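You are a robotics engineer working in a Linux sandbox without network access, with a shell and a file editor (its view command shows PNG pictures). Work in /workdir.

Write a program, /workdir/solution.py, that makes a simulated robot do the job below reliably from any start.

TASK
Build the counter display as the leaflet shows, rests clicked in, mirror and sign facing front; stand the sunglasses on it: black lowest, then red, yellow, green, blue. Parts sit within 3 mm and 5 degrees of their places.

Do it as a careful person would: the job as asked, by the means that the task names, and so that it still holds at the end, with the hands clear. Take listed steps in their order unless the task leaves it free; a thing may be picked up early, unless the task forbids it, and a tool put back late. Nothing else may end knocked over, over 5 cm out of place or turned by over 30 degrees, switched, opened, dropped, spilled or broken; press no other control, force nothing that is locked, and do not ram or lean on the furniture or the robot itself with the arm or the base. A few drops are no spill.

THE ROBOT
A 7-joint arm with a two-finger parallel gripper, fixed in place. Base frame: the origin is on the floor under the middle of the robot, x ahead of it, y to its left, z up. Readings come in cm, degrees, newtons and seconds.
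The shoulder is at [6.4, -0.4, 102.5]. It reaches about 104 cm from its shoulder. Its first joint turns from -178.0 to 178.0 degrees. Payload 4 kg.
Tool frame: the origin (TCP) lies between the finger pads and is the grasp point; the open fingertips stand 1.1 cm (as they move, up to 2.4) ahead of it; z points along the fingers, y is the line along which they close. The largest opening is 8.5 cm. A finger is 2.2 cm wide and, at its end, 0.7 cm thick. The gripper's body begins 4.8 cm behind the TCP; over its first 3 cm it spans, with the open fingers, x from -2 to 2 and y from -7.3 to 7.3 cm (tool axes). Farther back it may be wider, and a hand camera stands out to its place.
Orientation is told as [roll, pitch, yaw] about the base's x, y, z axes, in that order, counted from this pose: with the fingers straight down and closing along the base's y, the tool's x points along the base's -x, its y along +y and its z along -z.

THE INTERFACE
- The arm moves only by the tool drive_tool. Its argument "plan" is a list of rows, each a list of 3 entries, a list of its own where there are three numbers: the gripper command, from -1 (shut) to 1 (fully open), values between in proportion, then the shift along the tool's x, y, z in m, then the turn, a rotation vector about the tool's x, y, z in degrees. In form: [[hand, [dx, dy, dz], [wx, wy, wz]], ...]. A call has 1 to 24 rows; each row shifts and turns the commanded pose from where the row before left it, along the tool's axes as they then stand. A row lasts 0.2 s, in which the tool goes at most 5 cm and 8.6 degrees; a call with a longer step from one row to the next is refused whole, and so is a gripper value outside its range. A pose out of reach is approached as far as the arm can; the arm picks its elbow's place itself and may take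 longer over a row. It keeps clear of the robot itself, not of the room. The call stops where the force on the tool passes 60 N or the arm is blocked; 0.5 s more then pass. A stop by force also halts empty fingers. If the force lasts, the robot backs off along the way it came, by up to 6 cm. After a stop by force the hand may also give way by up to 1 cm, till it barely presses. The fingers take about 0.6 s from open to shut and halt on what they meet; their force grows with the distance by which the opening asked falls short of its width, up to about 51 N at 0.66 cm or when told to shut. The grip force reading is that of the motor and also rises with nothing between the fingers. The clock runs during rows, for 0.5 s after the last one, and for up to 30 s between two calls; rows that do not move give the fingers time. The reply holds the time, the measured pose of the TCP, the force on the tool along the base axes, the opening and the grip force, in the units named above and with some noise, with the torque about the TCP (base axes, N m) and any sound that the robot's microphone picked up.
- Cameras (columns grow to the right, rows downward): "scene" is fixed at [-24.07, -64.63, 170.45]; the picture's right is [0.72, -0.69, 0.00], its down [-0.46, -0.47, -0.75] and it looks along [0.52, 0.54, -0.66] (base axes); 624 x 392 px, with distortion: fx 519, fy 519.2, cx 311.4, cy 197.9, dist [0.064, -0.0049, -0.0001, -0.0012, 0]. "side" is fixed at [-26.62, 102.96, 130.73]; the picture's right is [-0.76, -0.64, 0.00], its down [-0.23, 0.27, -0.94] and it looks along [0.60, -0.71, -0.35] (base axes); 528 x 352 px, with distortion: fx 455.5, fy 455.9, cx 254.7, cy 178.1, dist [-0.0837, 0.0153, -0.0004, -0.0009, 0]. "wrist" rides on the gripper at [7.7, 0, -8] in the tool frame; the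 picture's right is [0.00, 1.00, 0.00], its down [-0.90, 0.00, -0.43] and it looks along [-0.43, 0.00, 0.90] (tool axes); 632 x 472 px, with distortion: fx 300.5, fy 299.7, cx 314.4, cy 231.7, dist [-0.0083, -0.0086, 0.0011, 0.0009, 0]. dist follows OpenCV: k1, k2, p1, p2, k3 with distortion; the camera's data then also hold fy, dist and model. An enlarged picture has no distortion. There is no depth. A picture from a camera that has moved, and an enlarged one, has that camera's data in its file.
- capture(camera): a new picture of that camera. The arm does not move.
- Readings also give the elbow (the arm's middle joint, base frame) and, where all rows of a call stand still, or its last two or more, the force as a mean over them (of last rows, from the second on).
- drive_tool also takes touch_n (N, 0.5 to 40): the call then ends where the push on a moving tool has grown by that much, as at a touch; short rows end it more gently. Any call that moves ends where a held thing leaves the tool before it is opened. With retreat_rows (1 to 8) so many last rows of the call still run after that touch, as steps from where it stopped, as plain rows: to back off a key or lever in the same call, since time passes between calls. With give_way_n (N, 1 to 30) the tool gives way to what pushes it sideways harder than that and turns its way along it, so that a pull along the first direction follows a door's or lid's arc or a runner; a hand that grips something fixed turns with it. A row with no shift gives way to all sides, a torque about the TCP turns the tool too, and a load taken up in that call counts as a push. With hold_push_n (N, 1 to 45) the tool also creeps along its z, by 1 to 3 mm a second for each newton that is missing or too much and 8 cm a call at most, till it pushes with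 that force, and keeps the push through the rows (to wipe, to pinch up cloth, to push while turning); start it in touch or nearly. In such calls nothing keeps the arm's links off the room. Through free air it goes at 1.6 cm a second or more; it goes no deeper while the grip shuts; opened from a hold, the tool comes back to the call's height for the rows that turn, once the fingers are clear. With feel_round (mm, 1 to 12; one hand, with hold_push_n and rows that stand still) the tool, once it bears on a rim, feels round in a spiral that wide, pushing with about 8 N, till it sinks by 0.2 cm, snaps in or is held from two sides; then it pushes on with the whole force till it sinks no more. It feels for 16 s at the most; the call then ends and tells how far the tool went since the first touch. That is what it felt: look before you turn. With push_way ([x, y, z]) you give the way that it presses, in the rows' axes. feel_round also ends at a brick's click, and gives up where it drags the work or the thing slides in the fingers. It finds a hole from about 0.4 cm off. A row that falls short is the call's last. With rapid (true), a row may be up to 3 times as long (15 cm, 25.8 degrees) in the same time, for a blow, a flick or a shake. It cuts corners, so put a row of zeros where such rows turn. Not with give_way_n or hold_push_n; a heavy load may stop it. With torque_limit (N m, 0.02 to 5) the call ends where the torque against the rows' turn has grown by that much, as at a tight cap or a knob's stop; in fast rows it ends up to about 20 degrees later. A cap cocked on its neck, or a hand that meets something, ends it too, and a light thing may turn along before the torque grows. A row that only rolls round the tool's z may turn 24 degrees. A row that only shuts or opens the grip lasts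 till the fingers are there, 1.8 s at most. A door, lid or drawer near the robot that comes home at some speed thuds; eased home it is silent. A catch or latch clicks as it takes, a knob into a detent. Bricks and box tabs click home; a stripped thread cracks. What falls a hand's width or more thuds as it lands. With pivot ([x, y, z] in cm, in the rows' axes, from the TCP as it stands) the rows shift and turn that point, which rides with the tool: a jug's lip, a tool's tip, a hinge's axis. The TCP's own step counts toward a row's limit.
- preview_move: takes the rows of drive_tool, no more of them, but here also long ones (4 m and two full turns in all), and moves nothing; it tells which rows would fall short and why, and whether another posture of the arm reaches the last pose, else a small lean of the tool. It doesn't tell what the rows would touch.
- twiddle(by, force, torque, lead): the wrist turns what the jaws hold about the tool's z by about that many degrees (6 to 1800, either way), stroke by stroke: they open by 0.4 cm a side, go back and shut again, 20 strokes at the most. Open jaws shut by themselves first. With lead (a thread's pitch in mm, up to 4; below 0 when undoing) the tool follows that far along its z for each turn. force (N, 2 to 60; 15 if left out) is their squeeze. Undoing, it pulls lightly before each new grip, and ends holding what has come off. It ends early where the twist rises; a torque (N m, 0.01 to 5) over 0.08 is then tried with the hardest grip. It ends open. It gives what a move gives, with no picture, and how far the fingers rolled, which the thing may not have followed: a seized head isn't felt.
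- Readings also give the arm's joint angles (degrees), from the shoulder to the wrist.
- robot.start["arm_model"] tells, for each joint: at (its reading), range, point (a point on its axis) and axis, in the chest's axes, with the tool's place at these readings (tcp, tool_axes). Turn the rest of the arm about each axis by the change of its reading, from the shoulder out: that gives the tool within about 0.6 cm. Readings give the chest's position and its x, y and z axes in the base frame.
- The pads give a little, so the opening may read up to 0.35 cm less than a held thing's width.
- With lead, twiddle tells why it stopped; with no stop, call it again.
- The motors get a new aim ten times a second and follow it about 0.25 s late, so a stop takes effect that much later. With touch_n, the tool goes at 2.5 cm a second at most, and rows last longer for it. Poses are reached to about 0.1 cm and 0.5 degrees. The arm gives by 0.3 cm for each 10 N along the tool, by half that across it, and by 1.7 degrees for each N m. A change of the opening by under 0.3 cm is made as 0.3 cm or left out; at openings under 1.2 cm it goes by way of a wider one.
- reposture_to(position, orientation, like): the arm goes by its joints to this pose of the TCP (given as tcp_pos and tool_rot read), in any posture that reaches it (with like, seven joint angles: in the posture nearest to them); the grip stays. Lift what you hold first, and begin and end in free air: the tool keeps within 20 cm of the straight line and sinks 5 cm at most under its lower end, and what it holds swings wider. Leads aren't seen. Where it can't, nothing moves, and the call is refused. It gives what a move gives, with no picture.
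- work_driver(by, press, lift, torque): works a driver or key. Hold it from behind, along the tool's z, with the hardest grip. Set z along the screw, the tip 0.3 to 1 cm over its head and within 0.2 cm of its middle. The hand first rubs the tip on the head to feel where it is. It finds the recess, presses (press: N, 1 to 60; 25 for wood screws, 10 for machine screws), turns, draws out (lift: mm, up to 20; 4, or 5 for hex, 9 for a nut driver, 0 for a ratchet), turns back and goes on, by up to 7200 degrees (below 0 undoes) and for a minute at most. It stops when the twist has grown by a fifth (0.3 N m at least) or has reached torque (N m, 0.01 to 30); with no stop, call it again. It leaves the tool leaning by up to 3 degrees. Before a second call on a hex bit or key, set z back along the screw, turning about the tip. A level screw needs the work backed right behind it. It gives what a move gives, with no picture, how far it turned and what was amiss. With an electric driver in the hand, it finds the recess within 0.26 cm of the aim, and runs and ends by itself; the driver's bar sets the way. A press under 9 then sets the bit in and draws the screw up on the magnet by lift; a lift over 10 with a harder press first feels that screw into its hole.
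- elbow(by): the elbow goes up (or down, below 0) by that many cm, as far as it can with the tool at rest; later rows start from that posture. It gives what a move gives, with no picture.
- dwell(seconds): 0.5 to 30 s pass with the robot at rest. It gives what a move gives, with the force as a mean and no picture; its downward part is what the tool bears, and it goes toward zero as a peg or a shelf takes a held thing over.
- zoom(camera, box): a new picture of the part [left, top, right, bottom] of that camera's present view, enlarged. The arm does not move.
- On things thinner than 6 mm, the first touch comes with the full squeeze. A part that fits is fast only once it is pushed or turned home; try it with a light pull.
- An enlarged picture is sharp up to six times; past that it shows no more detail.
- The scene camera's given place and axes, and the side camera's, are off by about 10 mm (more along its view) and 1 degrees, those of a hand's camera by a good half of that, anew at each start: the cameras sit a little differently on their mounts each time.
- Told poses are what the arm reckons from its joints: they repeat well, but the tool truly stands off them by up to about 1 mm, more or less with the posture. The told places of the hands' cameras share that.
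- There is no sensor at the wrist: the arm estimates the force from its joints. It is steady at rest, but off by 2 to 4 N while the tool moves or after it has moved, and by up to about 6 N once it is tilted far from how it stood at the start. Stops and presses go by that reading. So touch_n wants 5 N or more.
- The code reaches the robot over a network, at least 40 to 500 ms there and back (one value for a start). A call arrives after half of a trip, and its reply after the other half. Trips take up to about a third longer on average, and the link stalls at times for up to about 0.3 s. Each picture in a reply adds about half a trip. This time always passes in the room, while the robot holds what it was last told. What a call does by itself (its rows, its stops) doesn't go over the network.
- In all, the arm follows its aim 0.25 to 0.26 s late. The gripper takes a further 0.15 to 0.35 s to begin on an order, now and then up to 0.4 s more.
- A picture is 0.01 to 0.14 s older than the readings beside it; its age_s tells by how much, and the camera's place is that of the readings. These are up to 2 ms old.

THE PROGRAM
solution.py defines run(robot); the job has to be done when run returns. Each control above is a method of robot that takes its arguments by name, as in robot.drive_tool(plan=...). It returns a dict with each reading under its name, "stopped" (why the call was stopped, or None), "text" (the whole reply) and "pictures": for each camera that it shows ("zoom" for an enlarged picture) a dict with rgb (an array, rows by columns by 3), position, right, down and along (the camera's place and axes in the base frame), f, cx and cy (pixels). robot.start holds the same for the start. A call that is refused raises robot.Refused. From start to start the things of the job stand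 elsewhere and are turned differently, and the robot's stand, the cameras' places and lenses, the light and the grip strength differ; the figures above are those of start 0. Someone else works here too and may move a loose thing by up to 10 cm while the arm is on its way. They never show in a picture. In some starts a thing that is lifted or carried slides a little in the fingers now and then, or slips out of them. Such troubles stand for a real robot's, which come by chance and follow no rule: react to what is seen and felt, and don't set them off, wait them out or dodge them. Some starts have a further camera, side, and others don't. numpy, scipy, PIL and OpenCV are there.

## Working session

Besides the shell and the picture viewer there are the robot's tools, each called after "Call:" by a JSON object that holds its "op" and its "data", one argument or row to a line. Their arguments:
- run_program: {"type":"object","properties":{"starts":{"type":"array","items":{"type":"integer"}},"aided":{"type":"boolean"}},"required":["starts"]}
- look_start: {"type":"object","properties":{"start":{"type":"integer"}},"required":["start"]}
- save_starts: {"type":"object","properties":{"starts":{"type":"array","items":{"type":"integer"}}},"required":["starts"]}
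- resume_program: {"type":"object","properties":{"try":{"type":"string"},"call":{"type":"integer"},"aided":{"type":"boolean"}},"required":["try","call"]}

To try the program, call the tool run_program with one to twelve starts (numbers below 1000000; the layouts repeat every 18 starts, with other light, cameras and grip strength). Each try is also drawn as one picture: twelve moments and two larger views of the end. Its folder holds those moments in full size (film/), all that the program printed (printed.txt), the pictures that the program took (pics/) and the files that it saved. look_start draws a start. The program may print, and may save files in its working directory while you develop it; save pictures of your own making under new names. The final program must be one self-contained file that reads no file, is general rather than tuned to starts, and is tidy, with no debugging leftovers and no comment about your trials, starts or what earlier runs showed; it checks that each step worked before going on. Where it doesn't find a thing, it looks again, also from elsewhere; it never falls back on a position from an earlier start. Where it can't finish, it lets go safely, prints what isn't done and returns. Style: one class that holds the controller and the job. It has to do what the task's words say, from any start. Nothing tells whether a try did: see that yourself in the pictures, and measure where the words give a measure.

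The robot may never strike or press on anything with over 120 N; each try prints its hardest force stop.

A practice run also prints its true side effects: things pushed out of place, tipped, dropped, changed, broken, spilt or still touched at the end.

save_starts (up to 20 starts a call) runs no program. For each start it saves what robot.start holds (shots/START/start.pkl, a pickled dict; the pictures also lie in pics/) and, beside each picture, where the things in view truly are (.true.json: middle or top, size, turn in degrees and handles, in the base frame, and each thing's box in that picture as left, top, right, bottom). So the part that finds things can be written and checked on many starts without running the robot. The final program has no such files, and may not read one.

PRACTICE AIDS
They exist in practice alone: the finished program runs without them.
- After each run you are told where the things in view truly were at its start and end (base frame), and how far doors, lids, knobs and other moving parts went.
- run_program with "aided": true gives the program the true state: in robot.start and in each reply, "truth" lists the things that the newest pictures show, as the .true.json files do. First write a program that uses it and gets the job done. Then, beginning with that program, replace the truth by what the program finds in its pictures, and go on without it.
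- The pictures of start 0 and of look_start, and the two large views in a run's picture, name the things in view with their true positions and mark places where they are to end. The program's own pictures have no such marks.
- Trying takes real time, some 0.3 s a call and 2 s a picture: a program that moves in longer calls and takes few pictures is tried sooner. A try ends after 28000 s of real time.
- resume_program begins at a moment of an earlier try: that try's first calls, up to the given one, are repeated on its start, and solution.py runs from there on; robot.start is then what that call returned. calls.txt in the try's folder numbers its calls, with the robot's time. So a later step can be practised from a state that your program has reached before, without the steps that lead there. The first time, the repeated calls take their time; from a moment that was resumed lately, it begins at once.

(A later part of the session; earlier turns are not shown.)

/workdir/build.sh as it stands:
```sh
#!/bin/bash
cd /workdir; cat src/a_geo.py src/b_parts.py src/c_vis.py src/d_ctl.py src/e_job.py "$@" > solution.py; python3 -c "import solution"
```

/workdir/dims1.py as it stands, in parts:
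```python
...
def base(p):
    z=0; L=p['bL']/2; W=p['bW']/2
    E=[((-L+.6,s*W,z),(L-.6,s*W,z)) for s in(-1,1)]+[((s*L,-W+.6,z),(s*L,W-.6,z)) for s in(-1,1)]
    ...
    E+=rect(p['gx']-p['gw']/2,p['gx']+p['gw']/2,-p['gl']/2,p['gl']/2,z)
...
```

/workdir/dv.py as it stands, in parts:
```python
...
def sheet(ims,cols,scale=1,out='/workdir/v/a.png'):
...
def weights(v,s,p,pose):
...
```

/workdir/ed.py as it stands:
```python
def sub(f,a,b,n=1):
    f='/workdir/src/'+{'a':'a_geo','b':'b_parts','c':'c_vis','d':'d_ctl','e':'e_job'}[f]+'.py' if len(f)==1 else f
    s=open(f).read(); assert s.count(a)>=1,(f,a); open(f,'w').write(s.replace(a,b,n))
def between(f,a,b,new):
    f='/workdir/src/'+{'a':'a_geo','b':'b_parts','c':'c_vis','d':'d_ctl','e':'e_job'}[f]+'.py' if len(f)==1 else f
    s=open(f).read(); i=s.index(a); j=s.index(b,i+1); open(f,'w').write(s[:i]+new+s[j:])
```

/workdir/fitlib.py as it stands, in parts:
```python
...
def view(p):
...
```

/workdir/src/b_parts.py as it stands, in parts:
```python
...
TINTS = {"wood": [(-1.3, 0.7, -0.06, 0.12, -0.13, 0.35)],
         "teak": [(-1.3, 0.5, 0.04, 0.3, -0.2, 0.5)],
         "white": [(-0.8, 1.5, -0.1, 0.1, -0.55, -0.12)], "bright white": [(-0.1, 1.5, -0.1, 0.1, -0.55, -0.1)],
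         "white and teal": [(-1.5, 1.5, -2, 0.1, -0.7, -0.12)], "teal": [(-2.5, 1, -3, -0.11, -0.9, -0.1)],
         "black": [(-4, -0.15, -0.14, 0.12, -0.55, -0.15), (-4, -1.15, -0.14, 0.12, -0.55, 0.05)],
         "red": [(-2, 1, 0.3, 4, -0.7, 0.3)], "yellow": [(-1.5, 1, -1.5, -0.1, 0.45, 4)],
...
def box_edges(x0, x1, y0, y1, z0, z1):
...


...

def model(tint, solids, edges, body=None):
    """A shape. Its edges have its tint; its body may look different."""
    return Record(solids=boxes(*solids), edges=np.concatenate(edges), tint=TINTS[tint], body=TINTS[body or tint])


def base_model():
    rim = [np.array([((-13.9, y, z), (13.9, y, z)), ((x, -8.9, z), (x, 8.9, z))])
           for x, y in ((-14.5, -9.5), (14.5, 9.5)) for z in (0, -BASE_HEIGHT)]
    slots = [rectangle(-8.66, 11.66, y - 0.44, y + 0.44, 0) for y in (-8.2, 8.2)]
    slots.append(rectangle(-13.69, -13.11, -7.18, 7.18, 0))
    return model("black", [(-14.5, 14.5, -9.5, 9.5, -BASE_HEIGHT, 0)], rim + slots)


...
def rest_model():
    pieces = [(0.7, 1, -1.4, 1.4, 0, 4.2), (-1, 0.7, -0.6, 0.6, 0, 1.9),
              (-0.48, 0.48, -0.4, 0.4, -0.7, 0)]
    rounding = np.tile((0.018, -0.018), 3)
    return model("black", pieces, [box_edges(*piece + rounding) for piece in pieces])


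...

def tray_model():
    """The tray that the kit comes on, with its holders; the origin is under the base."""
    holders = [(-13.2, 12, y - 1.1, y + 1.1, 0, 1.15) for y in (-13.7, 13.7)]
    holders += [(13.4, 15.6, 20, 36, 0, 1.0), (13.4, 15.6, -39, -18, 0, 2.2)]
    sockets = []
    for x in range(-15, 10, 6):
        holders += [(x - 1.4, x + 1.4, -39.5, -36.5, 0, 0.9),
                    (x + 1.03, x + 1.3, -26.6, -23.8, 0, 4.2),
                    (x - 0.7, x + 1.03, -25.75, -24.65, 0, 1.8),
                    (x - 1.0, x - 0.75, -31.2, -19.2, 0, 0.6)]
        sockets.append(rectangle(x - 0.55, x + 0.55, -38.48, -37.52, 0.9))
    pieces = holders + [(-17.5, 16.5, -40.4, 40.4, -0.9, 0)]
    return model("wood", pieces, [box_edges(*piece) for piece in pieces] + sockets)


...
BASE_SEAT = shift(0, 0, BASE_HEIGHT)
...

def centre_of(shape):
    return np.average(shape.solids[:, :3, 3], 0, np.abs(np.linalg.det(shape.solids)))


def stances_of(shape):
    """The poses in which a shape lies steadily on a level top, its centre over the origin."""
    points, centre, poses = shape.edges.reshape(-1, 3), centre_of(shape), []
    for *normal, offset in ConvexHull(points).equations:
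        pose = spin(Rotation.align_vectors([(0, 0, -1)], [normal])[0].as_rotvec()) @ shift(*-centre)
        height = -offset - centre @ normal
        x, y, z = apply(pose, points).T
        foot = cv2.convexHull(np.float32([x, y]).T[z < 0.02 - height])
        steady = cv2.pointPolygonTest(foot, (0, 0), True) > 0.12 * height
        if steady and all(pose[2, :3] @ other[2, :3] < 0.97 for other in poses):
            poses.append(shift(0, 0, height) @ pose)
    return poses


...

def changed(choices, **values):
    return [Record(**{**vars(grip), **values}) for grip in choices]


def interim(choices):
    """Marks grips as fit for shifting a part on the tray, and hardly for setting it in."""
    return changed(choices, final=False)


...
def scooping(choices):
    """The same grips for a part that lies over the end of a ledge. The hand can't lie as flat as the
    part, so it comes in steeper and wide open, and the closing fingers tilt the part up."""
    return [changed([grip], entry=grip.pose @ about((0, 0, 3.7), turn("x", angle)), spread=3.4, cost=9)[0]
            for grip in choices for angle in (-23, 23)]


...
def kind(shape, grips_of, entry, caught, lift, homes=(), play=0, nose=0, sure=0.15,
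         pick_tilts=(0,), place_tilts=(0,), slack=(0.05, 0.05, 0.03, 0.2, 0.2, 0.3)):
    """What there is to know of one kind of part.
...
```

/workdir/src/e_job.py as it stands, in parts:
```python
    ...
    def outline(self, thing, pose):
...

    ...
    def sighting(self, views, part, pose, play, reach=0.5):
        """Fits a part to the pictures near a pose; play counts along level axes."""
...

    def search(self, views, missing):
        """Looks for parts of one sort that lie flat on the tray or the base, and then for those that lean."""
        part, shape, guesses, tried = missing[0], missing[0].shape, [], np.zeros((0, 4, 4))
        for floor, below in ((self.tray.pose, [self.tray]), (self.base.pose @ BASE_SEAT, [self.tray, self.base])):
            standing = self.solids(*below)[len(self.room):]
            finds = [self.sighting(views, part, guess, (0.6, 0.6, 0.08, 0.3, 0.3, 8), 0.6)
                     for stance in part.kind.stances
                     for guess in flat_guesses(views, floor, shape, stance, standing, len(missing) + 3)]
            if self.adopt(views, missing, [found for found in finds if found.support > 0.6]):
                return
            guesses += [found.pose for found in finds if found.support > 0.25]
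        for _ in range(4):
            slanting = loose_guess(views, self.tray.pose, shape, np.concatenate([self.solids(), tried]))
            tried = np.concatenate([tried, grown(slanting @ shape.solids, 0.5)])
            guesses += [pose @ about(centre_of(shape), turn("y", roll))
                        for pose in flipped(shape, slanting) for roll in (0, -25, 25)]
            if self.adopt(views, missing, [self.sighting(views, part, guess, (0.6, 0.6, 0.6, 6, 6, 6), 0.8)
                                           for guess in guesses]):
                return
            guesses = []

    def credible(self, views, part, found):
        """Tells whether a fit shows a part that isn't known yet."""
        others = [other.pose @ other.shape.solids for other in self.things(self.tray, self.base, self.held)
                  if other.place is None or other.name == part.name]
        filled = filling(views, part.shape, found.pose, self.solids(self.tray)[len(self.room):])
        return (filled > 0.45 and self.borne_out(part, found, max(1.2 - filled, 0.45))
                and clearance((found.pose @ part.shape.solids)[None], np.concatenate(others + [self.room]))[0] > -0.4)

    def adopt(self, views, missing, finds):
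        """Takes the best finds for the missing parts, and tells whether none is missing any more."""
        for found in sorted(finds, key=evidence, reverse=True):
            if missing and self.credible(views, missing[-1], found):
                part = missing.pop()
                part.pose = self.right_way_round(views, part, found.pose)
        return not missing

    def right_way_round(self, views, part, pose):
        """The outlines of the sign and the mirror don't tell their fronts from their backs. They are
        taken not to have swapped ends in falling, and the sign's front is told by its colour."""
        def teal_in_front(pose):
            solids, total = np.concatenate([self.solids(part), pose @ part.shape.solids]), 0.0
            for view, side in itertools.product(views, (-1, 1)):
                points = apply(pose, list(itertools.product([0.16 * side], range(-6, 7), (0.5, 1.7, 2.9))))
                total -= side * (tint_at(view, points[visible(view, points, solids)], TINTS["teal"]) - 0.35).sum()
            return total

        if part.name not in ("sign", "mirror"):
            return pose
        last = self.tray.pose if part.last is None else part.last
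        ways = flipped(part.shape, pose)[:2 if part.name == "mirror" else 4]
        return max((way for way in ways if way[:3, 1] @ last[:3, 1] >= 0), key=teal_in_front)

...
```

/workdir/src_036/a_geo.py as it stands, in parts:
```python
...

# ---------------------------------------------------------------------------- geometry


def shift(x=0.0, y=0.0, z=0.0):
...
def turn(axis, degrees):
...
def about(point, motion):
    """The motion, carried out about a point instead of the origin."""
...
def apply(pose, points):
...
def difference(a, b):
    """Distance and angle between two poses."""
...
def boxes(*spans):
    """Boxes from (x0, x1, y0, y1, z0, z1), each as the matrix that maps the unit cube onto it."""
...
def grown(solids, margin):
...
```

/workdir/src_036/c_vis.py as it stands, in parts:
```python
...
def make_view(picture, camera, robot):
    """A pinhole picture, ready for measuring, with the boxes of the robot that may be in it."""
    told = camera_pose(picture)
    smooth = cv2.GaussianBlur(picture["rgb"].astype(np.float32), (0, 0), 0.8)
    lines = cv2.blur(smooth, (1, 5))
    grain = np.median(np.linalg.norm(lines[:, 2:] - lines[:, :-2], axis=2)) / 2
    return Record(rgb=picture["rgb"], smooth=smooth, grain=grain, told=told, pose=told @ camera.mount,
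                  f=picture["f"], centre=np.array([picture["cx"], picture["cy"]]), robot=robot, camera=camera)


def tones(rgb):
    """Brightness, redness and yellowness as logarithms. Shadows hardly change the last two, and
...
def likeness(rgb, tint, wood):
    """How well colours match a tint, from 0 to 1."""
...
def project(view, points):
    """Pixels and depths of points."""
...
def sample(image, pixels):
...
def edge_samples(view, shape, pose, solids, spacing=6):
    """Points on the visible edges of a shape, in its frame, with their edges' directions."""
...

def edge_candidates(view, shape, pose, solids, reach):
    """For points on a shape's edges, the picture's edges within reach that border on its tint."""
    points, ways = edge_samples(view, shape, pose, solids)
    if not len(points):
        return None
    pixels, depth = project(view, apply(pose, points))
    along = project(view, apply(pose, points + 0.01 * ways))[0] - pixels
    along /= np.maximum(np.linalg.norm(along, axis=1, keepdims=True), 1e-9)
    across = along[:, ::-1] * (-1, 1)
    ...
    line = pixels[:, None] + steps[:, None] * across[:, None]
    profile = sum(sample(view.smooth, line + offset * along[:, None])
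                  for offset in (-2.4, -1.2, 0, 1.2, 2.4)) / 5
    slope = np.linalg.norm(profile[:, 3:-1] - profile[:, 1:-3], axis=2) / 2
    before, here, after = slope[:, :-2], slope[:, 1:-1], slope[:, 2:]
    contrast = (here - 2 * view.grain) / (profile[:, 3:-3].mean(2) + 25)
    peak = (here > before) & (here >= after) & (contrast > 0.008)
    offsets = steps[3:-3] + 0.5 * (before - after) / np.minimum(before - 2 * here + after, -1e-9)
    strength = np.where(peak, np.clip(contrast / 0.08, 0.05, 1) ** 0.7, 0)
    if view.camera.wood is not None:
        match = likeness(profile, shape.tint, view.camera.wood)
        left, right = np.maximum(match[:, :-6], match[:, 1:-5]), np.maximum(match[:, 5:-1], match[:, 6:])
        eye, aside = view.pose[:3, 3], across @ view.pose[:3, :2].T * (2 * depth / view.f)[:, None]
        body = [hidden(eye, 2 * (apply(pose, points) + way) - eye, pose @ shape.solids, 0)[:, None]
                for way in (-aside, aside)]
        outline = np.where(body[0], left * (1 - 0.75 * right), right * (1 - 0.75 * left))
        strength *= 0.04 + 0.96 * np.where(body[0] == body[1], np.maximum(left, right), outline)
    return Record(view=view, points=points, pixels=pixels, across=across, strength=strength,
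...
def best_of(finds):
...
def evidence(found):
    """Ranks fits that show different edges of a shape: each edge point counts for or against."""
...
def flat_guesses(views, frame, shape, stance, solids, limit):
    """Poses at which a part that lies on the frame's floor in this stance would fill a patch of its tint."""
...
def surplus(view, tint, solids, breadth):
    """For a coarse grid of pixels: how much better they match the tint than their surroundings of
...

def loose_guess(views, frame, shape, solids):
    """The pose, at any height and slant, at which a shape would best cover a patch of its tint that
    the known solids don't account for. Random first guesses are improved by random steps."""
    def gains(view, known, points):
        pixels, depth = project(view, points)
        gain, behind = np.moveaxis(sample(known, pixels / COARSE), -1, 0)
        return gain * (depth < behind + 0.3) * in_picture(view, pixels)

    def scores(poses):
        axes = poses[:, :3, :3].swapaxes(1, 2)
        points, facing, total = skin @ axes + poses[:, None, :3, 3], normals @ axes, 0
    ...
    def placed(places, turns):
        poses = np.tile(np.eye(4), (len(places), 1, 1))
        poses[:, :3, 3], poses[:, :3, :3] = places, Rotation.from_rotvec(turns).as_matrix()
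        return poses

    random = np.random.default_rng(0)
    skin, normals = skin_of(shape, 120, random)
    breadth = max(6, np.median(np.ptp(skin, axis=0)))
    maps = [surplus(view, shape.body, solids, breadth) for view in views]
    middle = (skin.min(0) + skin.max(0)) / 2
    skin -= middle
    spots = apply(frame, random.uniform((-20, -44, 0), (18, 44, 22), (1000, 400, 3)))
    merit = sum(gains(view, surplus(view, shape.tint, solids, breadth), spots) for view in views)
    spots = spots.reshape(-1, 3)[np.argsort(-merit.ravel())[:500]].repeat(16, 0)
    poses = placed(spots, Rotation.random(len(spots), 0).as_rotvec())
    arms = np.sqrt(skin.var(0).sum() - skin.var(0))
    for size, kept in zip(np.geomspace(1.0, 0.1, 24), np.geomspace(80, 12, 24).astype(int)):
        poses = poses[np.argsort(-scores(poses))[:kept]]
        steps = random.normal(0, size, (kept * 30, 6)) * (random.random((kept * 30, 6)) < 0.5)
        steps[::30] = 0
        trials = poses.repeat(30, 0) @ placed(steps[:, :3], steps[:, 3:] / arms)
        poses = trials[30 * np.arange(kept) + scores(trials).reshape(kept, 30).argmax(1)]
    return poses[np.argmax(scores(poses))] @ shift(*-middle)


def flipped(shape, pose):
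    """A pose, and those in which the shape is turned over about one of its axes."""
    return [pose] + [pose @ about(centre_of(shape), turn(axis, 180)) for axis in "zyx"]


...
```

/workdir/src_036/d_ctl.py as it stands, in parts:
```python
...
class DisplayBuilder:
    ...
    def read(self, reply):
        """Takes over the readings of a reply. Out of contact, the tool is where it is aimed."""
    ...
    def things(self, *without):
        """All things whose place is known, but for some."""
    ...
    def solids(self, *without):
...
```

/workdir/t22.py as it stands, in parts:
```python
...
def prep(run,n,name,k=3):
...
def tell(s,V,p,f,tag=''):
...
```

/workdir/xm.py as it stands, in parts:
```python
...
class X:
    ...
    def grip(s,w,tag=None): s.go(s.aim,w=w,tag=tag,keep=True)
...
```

```bash
cd /workdir && cat > t.py <<'EOF'
from ed import *
# vision: spent edges, several loose guesses
sub('c','''f=picture["f"], centre=np.array([picture["cx"], picture["cy"]]), robot=robot, camera=camera)''','''f=picture["f"], centre=np.array([picture["cx"], picture["cy"]]), robot=robot, camera=camera,
                  heed=np.ones(smooth.shape[:2], np.float32))''')
sub('c','''    strength = np.where(peak, np.clip(contrast / 0.08, 0.05, 1) ** 0.7, 0)
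''','''    strength = np.where(peak, np.clip(contrast / 0.08, 0.05, 1) ** 0.7, 0) * sample(view.heed, line[:, 3:-3])
''')
sub('c','''def edge_candidates(''','''def unexplained(view, things, solids):
    """The view, with little heed paid to the edges that belong to these things."""
    heed = view.heed.copy()
    for thing in things:
        points = edge_samples(view, thing.shape, thing.pose, solids, 3)[0]
        for pixel, depth in zip(*project(view, apply(thing.pose, points))):
            cv2.circle(heed, pixel.round().astype(int).tolist(), int(0.08 * view.f / depth + 1.5), 0.05, -1)
    return altered(view, heed=heed)


def edge_candidates(''')
between('b','def changed(','def interim(','''def changed(choices, **values):
    return [altered(grip, **values) for grip in choices]


''')
sub('b','''[changed([grip], entry=grip.pose @ about((0, 0, 3.7), turn("x", angle)), spread=3.4, cost=9)[0]''','''[altered(grip, entry=grip.pose @ about((0, 0, 3.7), turn("x", angle)), spread=3.4, cost=9)''')
sub('a','''# ---------------------------------------------------------------------------- geometry
''','''
def altered(record, **values):
    return Record(**{**vars(record), **values})


# ---------------------------------------------------------------------------- geometry
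''')
sub('c','''def loose_guess(views, frame, shape, solids):
    """The pose, at any height and slant, at which a shape would best cover a patch of its tint that
    the known solids don't account for. Random first guesses are improved by random steps."""''','''def loose_guesses(views, frame, shape, solids):
    """Poses, at any height and slant, at which a shape would best cover a patch of its tint that
    the known solids don't account for. Random first guesses are improved by random steps."""''')
sub('c','''    maps = [surplus(view, shape.body, solids, breadth) for view in views]
''','''    maps, rims = ([surplus(view, tint, solids, breadth) for view in views] for tint in (shape.body, shape.tint))
    for known, rim in zip(maps, rims):
        known[..., 0] += 3 * np.maximum(rim[..., 0], 0) * (len(shape.body) > len(shape.tint))
''')
sub('c','''    merit = sum(gains(view, surplus(view, shape.tint, solids, breadth), spots) for view in views)''','''    merit = sum(gains(view, rim, spots) for view, rim in zip(views, rims))''')
sub('c','''    return poses[np.argmax(scores(poses))] @ shift(*-middle)''','''    distinct = []
    for pose in poses[np.argsort(-scores(poses))]:
        if all(max(np.divide(difference(pose, other), (1, 20))) > 1 for other in distinct):
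            distinct.append(pose)
    return [pose @ shift(*-middle) for pose in distinct[:4]]''')
between('e','    def search(self, views, missing):','    def credible(','''    def search(self, views, missing):
        """Looks for parts of one sort that lie flat on the tray or the base and, unless they show
        beyond doubt, for those that lean."""
        def leaning(poses):
            return [self.sighting(views, part, pose, (0.6, 0.6, 0.6, 6, 6, 6), 0.8) for pose in poses]

        part, shape, finds, tried = missing[0], missing[0].shape, [], np.zeros((0, 4, 4))
        views = [unexplained(view, self.things(self.held), self.solids()) for view in views]
        for floor, below in ((self.tray.pose, [self.tray]), (self.base.pose @ BASE_SEAT, [self.tray, self.base])):
            standing = self.solids(*below)[len(self.room):]
            flat = [self.sighting(views, part, guess, (0.6, 0.6, 0.08, 0.3, 0.3, 8), 0.6)
                    for stance in part.kind.stances
                    for guess in flat_guesses(views, floor, shape, stance, standing, len(missing) + 3)]
            for found in [found for found in flat if found.support > 0.3]:
                propped = best_of(leaning([found.pose, shift(0, 0, 0.7) @ found.pose]))
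                finds.append(propped if propped.support > found.support + 0.05 else found)
            if self.adopt(views, missing, [found for found in finds if found.support > 0.68]):
                return
        for least in (0.6, 0.5, 0, 0):
            guesses = loose_guesses(views, self.tray.pose, shape, np.concatenate([self.solids(), tried]))
            tried = np.concatenate([tried, grown(guesses[0] @ shape.solids, 0.5)])
            fresh = leaning([pose for guess in guesses for pose in flipped(shape, guess)])
            finds += fresh + leaning([found.pose @ about(centre_of(shape), turn(axis, roll))
                                      for found in sorted(fresh, key=evidence)[-3:]
                                      for axis in "xyz" for roll in (-20, 20)])
            if self.adopt(views, missing, [found for found in finds if found.support > least]):
                return

''')
EOF
python3 t.py; time python3 t21.py
```

```text
037/0 175 glasses 2s [-15.2 -25.3   0.1] t5 0.56/0.32 TRUE[-0.36 -0.46  0.44] y-90 t7
037/0 183 glasses 47s none
037/3 103 glasses 17s [-13.2 -15.3   1.1] t77 0.66/0.59 TRUE[-0.08 -0.    0.18] y-119 t76
037/3 165 glasses 18s [ -5.3 -12.3   2.5] t93 0.55/0.47 TRUE[ 4.49 -2.84 -0.68] y103 t88
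037/12 123 glasses 27s [  2.7 -25.2   0.1] t4 0.53/0.24 TRUE[-0.25 -0.49 -0.01] y-91 t4
037/12 131 glasses 14s [-15.2 -25.3  -0. ] t4 0.48/0.37 TRUE[ 5.59  8.39 -0.76] y-160 t90
029/3 86 glasses 31s [  9.3 -25.3   1.2] t97 0.59/0.51 TRUE[-0.02  0.02 -0.2 ] y-95 t100
037/0 158 mirror 47s none
037/3 89 mirror 31s [ 28.5 -28.7  -0.7] t91 0.71/0.62 TRUE[0.04 0.01 0.01] y-95 t90
037/12 115 mirror 31s [ 14.6 -28.5   0.2] t0 0.80/0.63 TRUE[-0.05 -0.1  -0.07] y-90 t0
037/0 116 rest 13s [ -2.5 -37.3   2.4] t108 0.72/0.65 
037/0 136 rest 4s [-2.1 29.   1. ] t90 0.79/0.71 
037/3 53 rest 12s [-11.6 -31.4   1.1] t88 0.70/0.57 TRUE[-0.02 -0.06 -0.05] y-38 t90
037/12 72 rest 20s [-7.7 -9.1  1.9] t123 0.63/0.56 TRUE[-1.14 -1.07  0.87] y-56 t59
037/0 32 shelf 24s [-9.5 11.1  2.9] t19 0.72/0.55 TRUE[-0.35 -0.08  0.3 ] y-90 t20
037/0 96 shelf 6s [ 2.6 25.3 -0. ] t0 0.75/0.69 TRUE[-0.09 -0.15 -0.1 ] y-92 t0
037/3 19 shelf 10s [-9.6 28.   0.1] t0 0.80/0.75 TRUE[ 0.01  0.08 -0.08] y-90 t0
037/3 44 shelf 8s [ 6.3 28.   0. ] t0 0.74/0.65 TRUE[-0.08  0.01 -0.04] y-91 t0
037/12 43 shelf 9s [-3.4 27.9  0.1] t0 0.76/0.74 TRUE[-0.03 -0.1  -0.08] y-90 t0
037/12 63 shelf 9s [ 5.6 28.   0.1] t0 0.78/0.75 TRUE[-0.04 -0.13 -0.08] y-90 t0
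032/18 35 shelf 20s [1.4 1.1 6. ] t27 0.69/0.67 TRUE[-0.08  0.03 -0.07] y-79 t27
037/0 11 side 12s [ 0.1 12.3  1.9] t90 0.75/0.70 TRUE[-0.1   0.02 -0.11] y-126 t90
037/6 11 side 12s [ 0.6 12.3  1.9] t90 0.79/0.75 TRUE[ 0.03  0.13 -0.02] y-127 t90
037/12 15 side 11s [  0.7 -12.2   1.9] t90 0.76/0.70 TRUE[-0.01 -0.16 -0.04] y25 t90
037/6 32 side 12s
037/0 145 sign 12s [-4.1 15.4  3.5] t30 0.83/0.81 TRUE[-0.09 -0.12 -0.09] y-86 t30
037/3 79 sign 5s [13.5 27.8  0.3] t90 0.78/0.67 TRUE[-0.1   0.06  0.47] y-89 t106
037/12 101 sign 3s [-5.3 17.5  1.1] t90 0.83/0.79 TRUE[-0.01 -0.09 -0.1 ] y-82 t89
real	3m55.819s
user	6m59.760s
sys	0m4.425s
```

```bash
cd /workdir && cat > t.py <<'EOF'
exec(open('/workdir/t22.py').read().split("def dbg")[0])
s,V,p=prep('037/0',183,'glasses'); shape=p.shape; print(p.colour)
for g in loose_guesses(V,s.tray.pose,shape,s.solids()): tell(s,V,p,Record(pose=g,support=0,weakest=0,count=0),'guess')
ims=[]
for v in V:
    m=likeness(v.smooth,shape.tint,v.camera.wood); ims.append(cv2.cvtColor((m*255).astype(np.uint8),cv2.COLOR_GRAY2BGR))
im=cv2.imread('v/c_037_12_72.png'); ims+=[cv2.resize(im[120:330,632*i+150:632*i+430],(632,472)) for i in range(3)]
sheet(ims,3,.65)
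print(np.percentile(tones(V[0].smooth[100:250,190:260][likeness(V[0].smooth[100:250,190:260],[(-1.5,1.5,-1.5,1,.3,4)],V[0].camera.wood)>.5])-V[0].camera.wood,[10,50,90],axis=0))
EOF
python3 t.py
```

```text
yellow
   guess [ 0.8 -1.2  8.2] t39 0.00/0.00 0 ev -0 fill 0.77 gap -0.74 TRUE[ 0.04 -4.45  1.76] y-88 t16
   guess [ 5.3 -7.5 13.9] t110 0.00/0.00 0 ev -0 fill 0.49 gap -0.46 TRUE[-1.08  2.13 -1.28] y-88 t16
   guess [ 1.1 -4.3  9.1] t26 0.00/0.00 0 ev -0 fill 0.57 gap -0.83 TRUE[-0.36 -0.42  0.75] y-88 t16
   guess [ 1.  -4.1  7. ] t85 0.00/0.00 0 ev -0 fill 0.71 gap -2.66 TRUE[-1.41 -0.82  4.55] y-88 t16
[[-1.18 -0.92  0.56]
 [-0.44 -0.54  1.25]
 [-0.17 -0.17  2.02]]
```

View /workdir/v/a.png

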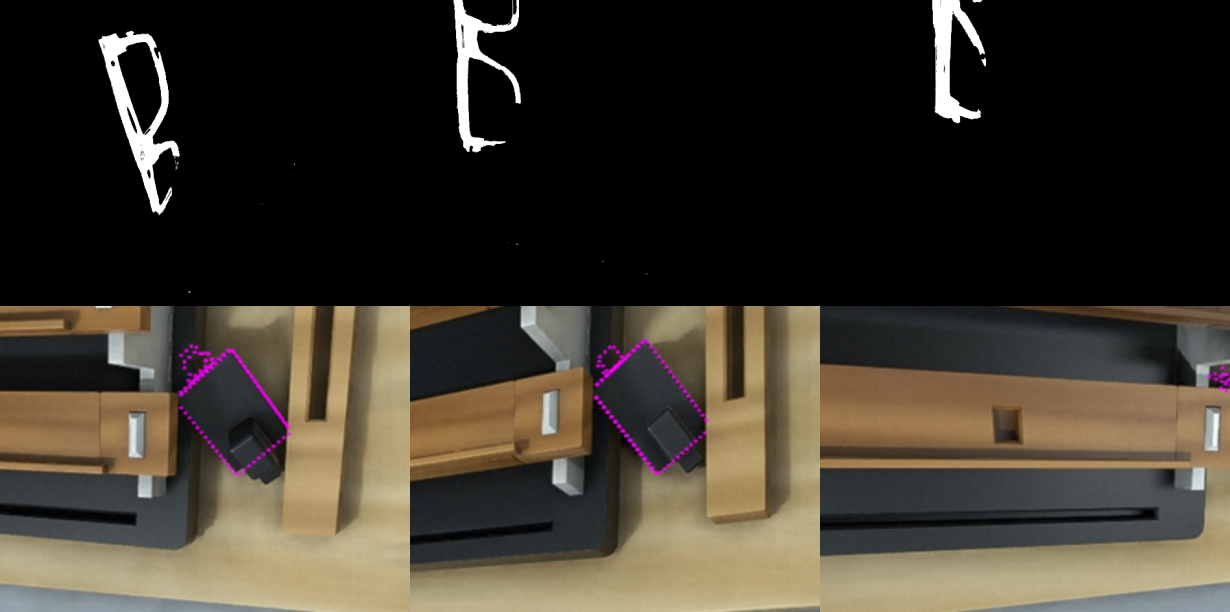

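```bash
cd /workdir && cat > t.py <<'EOF'
from ed import *
sub('c','''    maps, rims = ([surplus(view, tint, solids, breadth) for view in views] for tint in (shape.body, shape.tint))
    for known, rim in zip(maps, rims):
        known[..., 0] += 3 * np.maximum(rim[..., 0], 0) * (len(shape.body) > len(shape.tint))
''','''    maps = [surplus(view, shape.body, solids, breadth) for view in views]
''')
sub('c','''    merit = sum(gains(view, rim, spots) for view, rim in zip(views, rims))''','''    merit = sum(gains(view, known, spots) for view, known in zip(views, maps))''')
sub('c','''    return [pose] + [pose @ about(centre_of(shape), turn(axis, 180)) for axis in "zyx"]''','''    return [pose] + [pose @ about(shape.pivot, turn(axis, 180)) for axis in "zyx"]''')
between('b','def model(','def base_model','''def centre_of(shape):
    return np.average(shape.solids[:, :3, 3], 0, np.abs(np.linalg.det(shape.solids)))


def model(tint, solids, edges, body=None, pivot=None):
    """A shape. Its edges have its tint; its body may look different. Turned over about its pivot,
    it looks much the same."""
    shape = Record(solids=boxes(*solids), edges=np.concatenate(edges), tint=TINTS[tint], body=TINTS[body or tint])
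    return altered(shape, pivot=pivot or centre_of(shape))


''')
between('b','''])


def centre_of(shape):''','def stances_of','''])


''') if False else None
s=open('src/b_parts.py').read(); k='''def centre_of(shape):
    return np.average(shape.solids[:, :3, 3], 0, np.abs(np.linalg.det(shape.solids)))


def stances_of'''; assert k in s; open('src/b_parts.py','w').write(s.replace(k,'def stances_of'))
sub('b','''[box_edges(*piece + rounding) for piece in pieces])''','''[box_edges(*piece + rounding) for piece in pieces], pivot=(0.85, 0, 2.1))''')
sub('b','''def tray_model():''','''# The bars of the glasses that have the frame's colour.
GLASSES_FRAME = boxes((0.5, 0.9, -6.6, 6.6, 3.58, 4.18), *[
    (x - 0.2, x + 0.2, y0 * side, y1 * side, z0, z1) for side in (-1, 1)
    for x, y0, y1, z0, z1 in ((-0.3, 0, 3.4, 4.1, 4.7), (0, 3.4, 6.4, 4.2, 4.8), (-0.2, 1.9, 5.6, 0, 0.45),
                              (0.15, 5.9, 6.4, 0.6, 4.2), (-0.33, 0.85, 1.4, 0.9, 4.1))])


def tray_model():''')
between('e','    def search(self, views, missing):','    def credible(','''    def leaning(self, views, part, poses):
        """Fits of a part that may lean any way, from these first guesses."""
        return [self.sighting(views, part, pose, (0.6, 0.6, 0.6, 6, 6, 6), 0.8) for pose in poses]

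    def improved(self, views, part, found):
        """A fit, or a clearly better one with the part raised, tilted or turned over."""
        for _ in range(3):
            poses = [shift(0, 0, 0.4) @ found.pose @ about(part.shape.pivot, turn(axis, angle))
                     for axis in "xyz" for angle in (-18, 18)] + flipped(part.shape, found.pose)
            best = max(self.leaning(views, part, poses), key=evidence)
            if evidence(best) < evidence(found) + 0.05 * found.count:
                break
            found = best
        return found

    def search(self, views, missing):
        """Looks for parts of one sort that lie flat on the tray or the base and, unless they show
        beyond doubt, for those that lean."""
        part, shape, finds, tried = missing[0], missing[0].shape, [], np.zeros((0, 4, 4))
        views = [unexplained(view, self.things(self.held), self.solids()) for view in views]
        for floor, below in ((self.tray.pose, [self.tray]), (self.base.pose @ BASE_SEAT, [self.tray, self.base])):
            standing = self.solids(*below)[len(self.room):]
            finds += [self.sighting(views, part, guess, (0.6, 0.6, 0.08, 0.3, 0.3, 8), 0.6)
                      for stance in part.kind.stances
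                      for guess in flat_guesses(views, floor, shape, stance, standing, len(missing) + 3)]
            if self.adopt(views, missing, finds, 0.66):
                return
        painted = altered(shape, solids=GLASSES_FRAME, body=shape.tint) if part.colour else shape
        for least in (0.6, 0.5, 0, 0):
            guesses = loose_guesses(views, self.tray.pose, painted, np.concatenate([self.solids(), tried]))
            tried = np.concatenate([tried, grown(guesses[0] @ shape.solids, 0.5)])
            finds += self.leaning(views, part, [pose for guess in guesses for pose in flipped(shape, guess)])
            finds.sort(key=evidence)
            finds[-2:] = [self.improved(views, part, found) for found in finds[-2:]]
            if self.adopt(views, missing, finds, least):
                return

''')
between('e','    def adopt(','    def right_way_round','''    def adopt(self, views, missing, finds, least):
        """Takes the best finds for the missing parts, and tells whether none is missing any more."""
        for found in sorted(finds, key=evidence, reverse=True):
            if missing and found.support > least and self.credible(views, missing[-1], found):
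                part = missing.pop()
                part.pose = self.right_way_round(views, part, self.improved(views, part, found).pose)
        return not missing

''')
EOF
python3 t.py; time python3 t21.py
```

```text
037/0 175 glasses 1s [-15.2 -25.3   0.1] t5 0.56/0.32 TRUE[-0.36 -0.46  0.44] y-90 t7
037/0 183 glasses 36s none
037/3 103 glasses 34s none
037/3 165 glasses 19s [ -3.6 -15.3   7.5] t87 0.56/0.41 TRUE[ 1.07 -2.91 -6.23] y103 t88
037/12 123 glasses 16s [  2.7 -25.2   0.1] t4 0.53/0.24 TRUE[-0.25 -0.49 -0.01] y-91 t4
037/12 131 glasses 5s [-15.2 -25.3  -0. ] t4 0.48/0.37 TRUE[ 5.59  8.39 -0.76] y-160 t90
029/3 86 glasses 34s [  9.2 -25.3   1.3] t98 0.59/0.52 TRUE[-0.01  0.02 -0.26] y-95 t100
037/0 158 mirror 23s [-3.3 -0.3  2.3] t89 0.77/0.60 TRUE[9.54 2.35 8.62] y-180 t90
037/3 89 mirror 37s [ 28.5 -28.7  -0.7] t91 0.71/0.62 TRUE[0.04 0.01 0.01] y-95 t90
037/12 115 mirror 25s [ 14.6 -28.5   0.2] t0 0.80/0.63 TRUE[-0.05 -0.1  -0.07] y-90 t0
037/0 116 rest 12s [ -2.5 -37.3   2.4] t108 0.72/0.65 
037/0 136 rest 4s [-2.1 29.   1. ] t90 0.79/0.71 
037/3 53 rest 15s [-11.6 -31.5   1. ] t88 0.69/0.56 TRUE[-0.03 -0.06 -0.04] y-38 t90
037/12 72 rest 14s [-11.2 -11.7   0.9] t58 0.67/0.54 TRUE[-0.05 -0.13 -0.02] y-56 t59
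037/0 32 shelf 22s [-9.8 11.   3.3] t21 0.77/0.70 TRUE[-0.11 -0.06 -0.06] y-90 t20
037/0 96 shelf 5s [ 2.6 25.3 -0. ] t0 0.75/0.69 TRUE[-0.09 -0.15 -0.1 ] y-92 t0
037/3 19 shelf 8s [-9.6 28.   0.1] t0 0.80/0.75 TRUE[ 0.01  0.08 -0.08] y-90 t0
037/3 44 shelf 7s [ 6.3 28.   0. ] t0 0.74/0.65 TRUE[-0.08  0.01 -0.04] y-91 t0
037/12 43 shelf 7s [-3.4 27.9  0.1] t0 0.76/0.74 TRUE[-0.03 -0.1  -0.08] y-90 t0
037/12 63 shelf 7s [ 5.6 28.   0.1] t0 0.78/0.75 TRUE[-0.04 -0.13 -0.08] y-90 t0
032/18 35 shelf 20s [1.4 1.1 6. ] t27 0.69/0.67 TRUE[-0.07  0.03 -0.07] y-79 t27
037/0 11 side 14s [ 0.1 12.3  1.9] t90 0.75/0.70 TRUE[-0.1   0.02 -0.11] y-126 t90
037/6 11 side 12s [ 0.6 12.3  1.9] t90 0.79/0.75 TRUE[ 0.03  0.13 -0.02] y-127 t90
037/12 15 side 11s [  0.7 -12.2   1.9] t90 0.76/0.70 TRUE[-0.01 -0.16 -0.04] y25 t90
037/6 32 side 15s
037/0 145 sign 9s [-4.1 15.4  3.5] t30 0.83/0.81 TRUE[-0.09 -0.12 -0.09] y-86 t30
037/3 79 sign 5s [13.4 27.8  1.2] t106 0.88/0.87 TRUE[-0.06  0.06  0.02] y-89 t106
037/12 101 sign 10s [-5.3 17.5  1.2] t91 0.83/0.78 TRUE[-0.01 -0.1  -0.1 ] y-82 t89
real	3m37.802s
user	6m16.599s
sys	0m4.105s
```

```bash
cd /workdir && cat > t.py <<'EOF'
exec(open('/workdir/t22.py').read().split("def dbg")[0])
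ims=[]
for c in (('037/0',183,'glasses'),('037/3',103,'glasses')):
    s,V,p=prep(*c); shape=p.shape; print(p.colour)
    V=[unexplained(v,s.things(),s.solids()) for v in V]
    G=loose_guesses(V,s.tray.pose,altered(shape,solids=GLASSES_FRAME,body=shape.tint),s.solids()); A=[]
    for g in G:
        tell(s,V,p,Record(pose=g,support=0,weakest=0,count=0),'guess')
        f=max(s.leaning(V,p,flipped(shape,g)),key=evidence); tell(s,V,p,f,'   fit'); f=s.improved(V,p,f); tell(s,V,p,f,'   imp'); A.append(f)
    p.pose=max(A,key=evidence).pose
    for v in V:
        im=weights(v,s,p,p.pose); px=project(v,s.outline(p,p.pose))[0].mean(0); x,y=np.clip(px-(200,150),0,(232,172)).astype(int); ims.append(im[y:y+300,x:x+400])
sheet(ims,3,.68)
EOF
python3 t.py
```

```text
yellow
   guess [ 5.2 -4.1  7.5] t87 0.00/0.00 0 ev -0 fill 0.82 gap -0.75 TRUE[-3.23 -3.18  4.2 ] y-88 t16
      fit [4.7 1.2 7.8] t93 0.22/0.13 216 ev -24 fill 0.86 gap -0.91 TRUE[-3.25 -3.72  4.15] y-88 t16
      imp [5.3 1.2 8.8] t101 0.26/0.17 254 ev -13 fill 0.79 gap -0.65 TRUE[-3.19 -3.67  3.52] y-88 t16
   guess [-0.  -3.7 13. ] t91 0.00/0.00 0 ev -0 fill 0.59 gap -0.54 TRUE[ 0.28  0.53 -0.84] y-88 t16
      fit [ 0.  -3.7 12.9] t91 0.22/0.18 250 ev -23 fill 0.60 gap -0.51 TRUE[ 0.17  0.48 -0.81] y-88 t16
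      imp [ 0.  -3.7 12.9] t91 0.22/0.18 250 ev -23 fill 0.60 gap -0.51 TRUE[ 0.17  0.48 -0.81] y-88 t16
   guess [ 1.1 -0.7  3. ] t80 0.00/0.00 0 ev -0 fill 0.93 gap -4.53 TRUE[-1.52 -4.08  8.52] y-88 t16
      fit [ 6.1 -1.7  3.6] t100 0.26/0.16 75 ev -4 fill 0.91 gap -5.24 TRUE[-1.78 -3.19  8.8 ] y-88 t16
      imp [ 0.5 -1.1  2.9] t85 0.31/0.20 169 ev 1 fill 0.76 gap -4.81 TRUE[-0.83 -3.2   8.82] y-88 t16
   guess [ 7.  -3.3  7.3] t110 0.00/0.00 0 ev -0 fill 0.58 gap -1.65 TRUE[-3.21 -2.98  5.4 ] y-88 t16
      fit [ 6.6 -3.5  7.2] t106 0.28/0.15 206 ev -9 fill 0.60 gap -1.58 TRUE[-2.91 -2.91  5.36] y-88 t16
      imp [ 6.6 -3.5  7.2] t106 0.28/0.15 206 ev -9 fill 0.60 gap -1.58 TRUE[-2.91 -2.91  5.36] y-88 t16
red
   guess [-13.  -18.6  -0.8] t15 0.00/0.00 0 ev -0 fill 0.67 gap -0.94 TRUE[1.06 2.6  0.23] y-119 t76
      fit [-12.6 -18.7  -1. ] t13 0.36/0.17 258 ev 11 fill 0.75 gap -0.92 TRUE[0.77 2.65 0.32] y-119 t76
      imp [-12.6 -18.7  -1. ] t13 0.36/0.17 258 ev 11 fill 0.75 gap -0.92 TRUE[0.77 2.65 0.32] y-119 t76
   guess [ -9.6 -17.1  -1.3] t19 0.00/0.00 0 ev -0 fill 0.89 gap -2.47 TRUE[-1.    0.99  0.59] y-119 t76
      fit [-11.  -17.6   4.7] t162 0.31/0.31 397 ev 26 fill 0.87 gap -1.43 TRUE[-0.93  0.86 -0.8 ] y-119 t76
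      imp [-11.  -17.6   4.7] t162 0.31/0.31 397 ev 26 fill 0.87 gap -1.43 TRUE[-0.93  0.86 -0.8 ] y-119 t76
   guess [-12.2 -21.2   1.8] t98 0.00/0.00 0 ev -0 fill 0.61 gap -4.74 TRUE[-0.5   2.84  0.15] y-119 t76
      fit [ -9.2 -17.1   1.1] t84 0.26/0.20 92 ev -4 fill 0.68 gap -4.32 TRUE[-0.85  2.72  0.2 ] y-119 t76
      imp [ -9.2 -17.4   1.4] t82 0.46/0.28 46 ev 10 fill 0.81 gap -4.63 TRUE[-0.7   2.97 -0.09] y-119 t76
   guess [-10.1 -21.    1.3] t87 0.00/0.00 0 ev -0 fill 0.60 gap -4.82 TRUE[-1.6   2.18  0.2 ] y-119 t76
      fit [ -9.2 -15.7   1.9] t95 0.31/0.27 107 ev 4 fill 0.75 gap -4.86 TRUE[-1.77  1.62 -0.04] y-119 t76
      imp [ -9.2 -15.7   1.9] t95 0.31/0.27 107 ev 4 fill 0.75 gap -4.86 TRUE[-1.77  1.62 -0.04] y-119 t76
```

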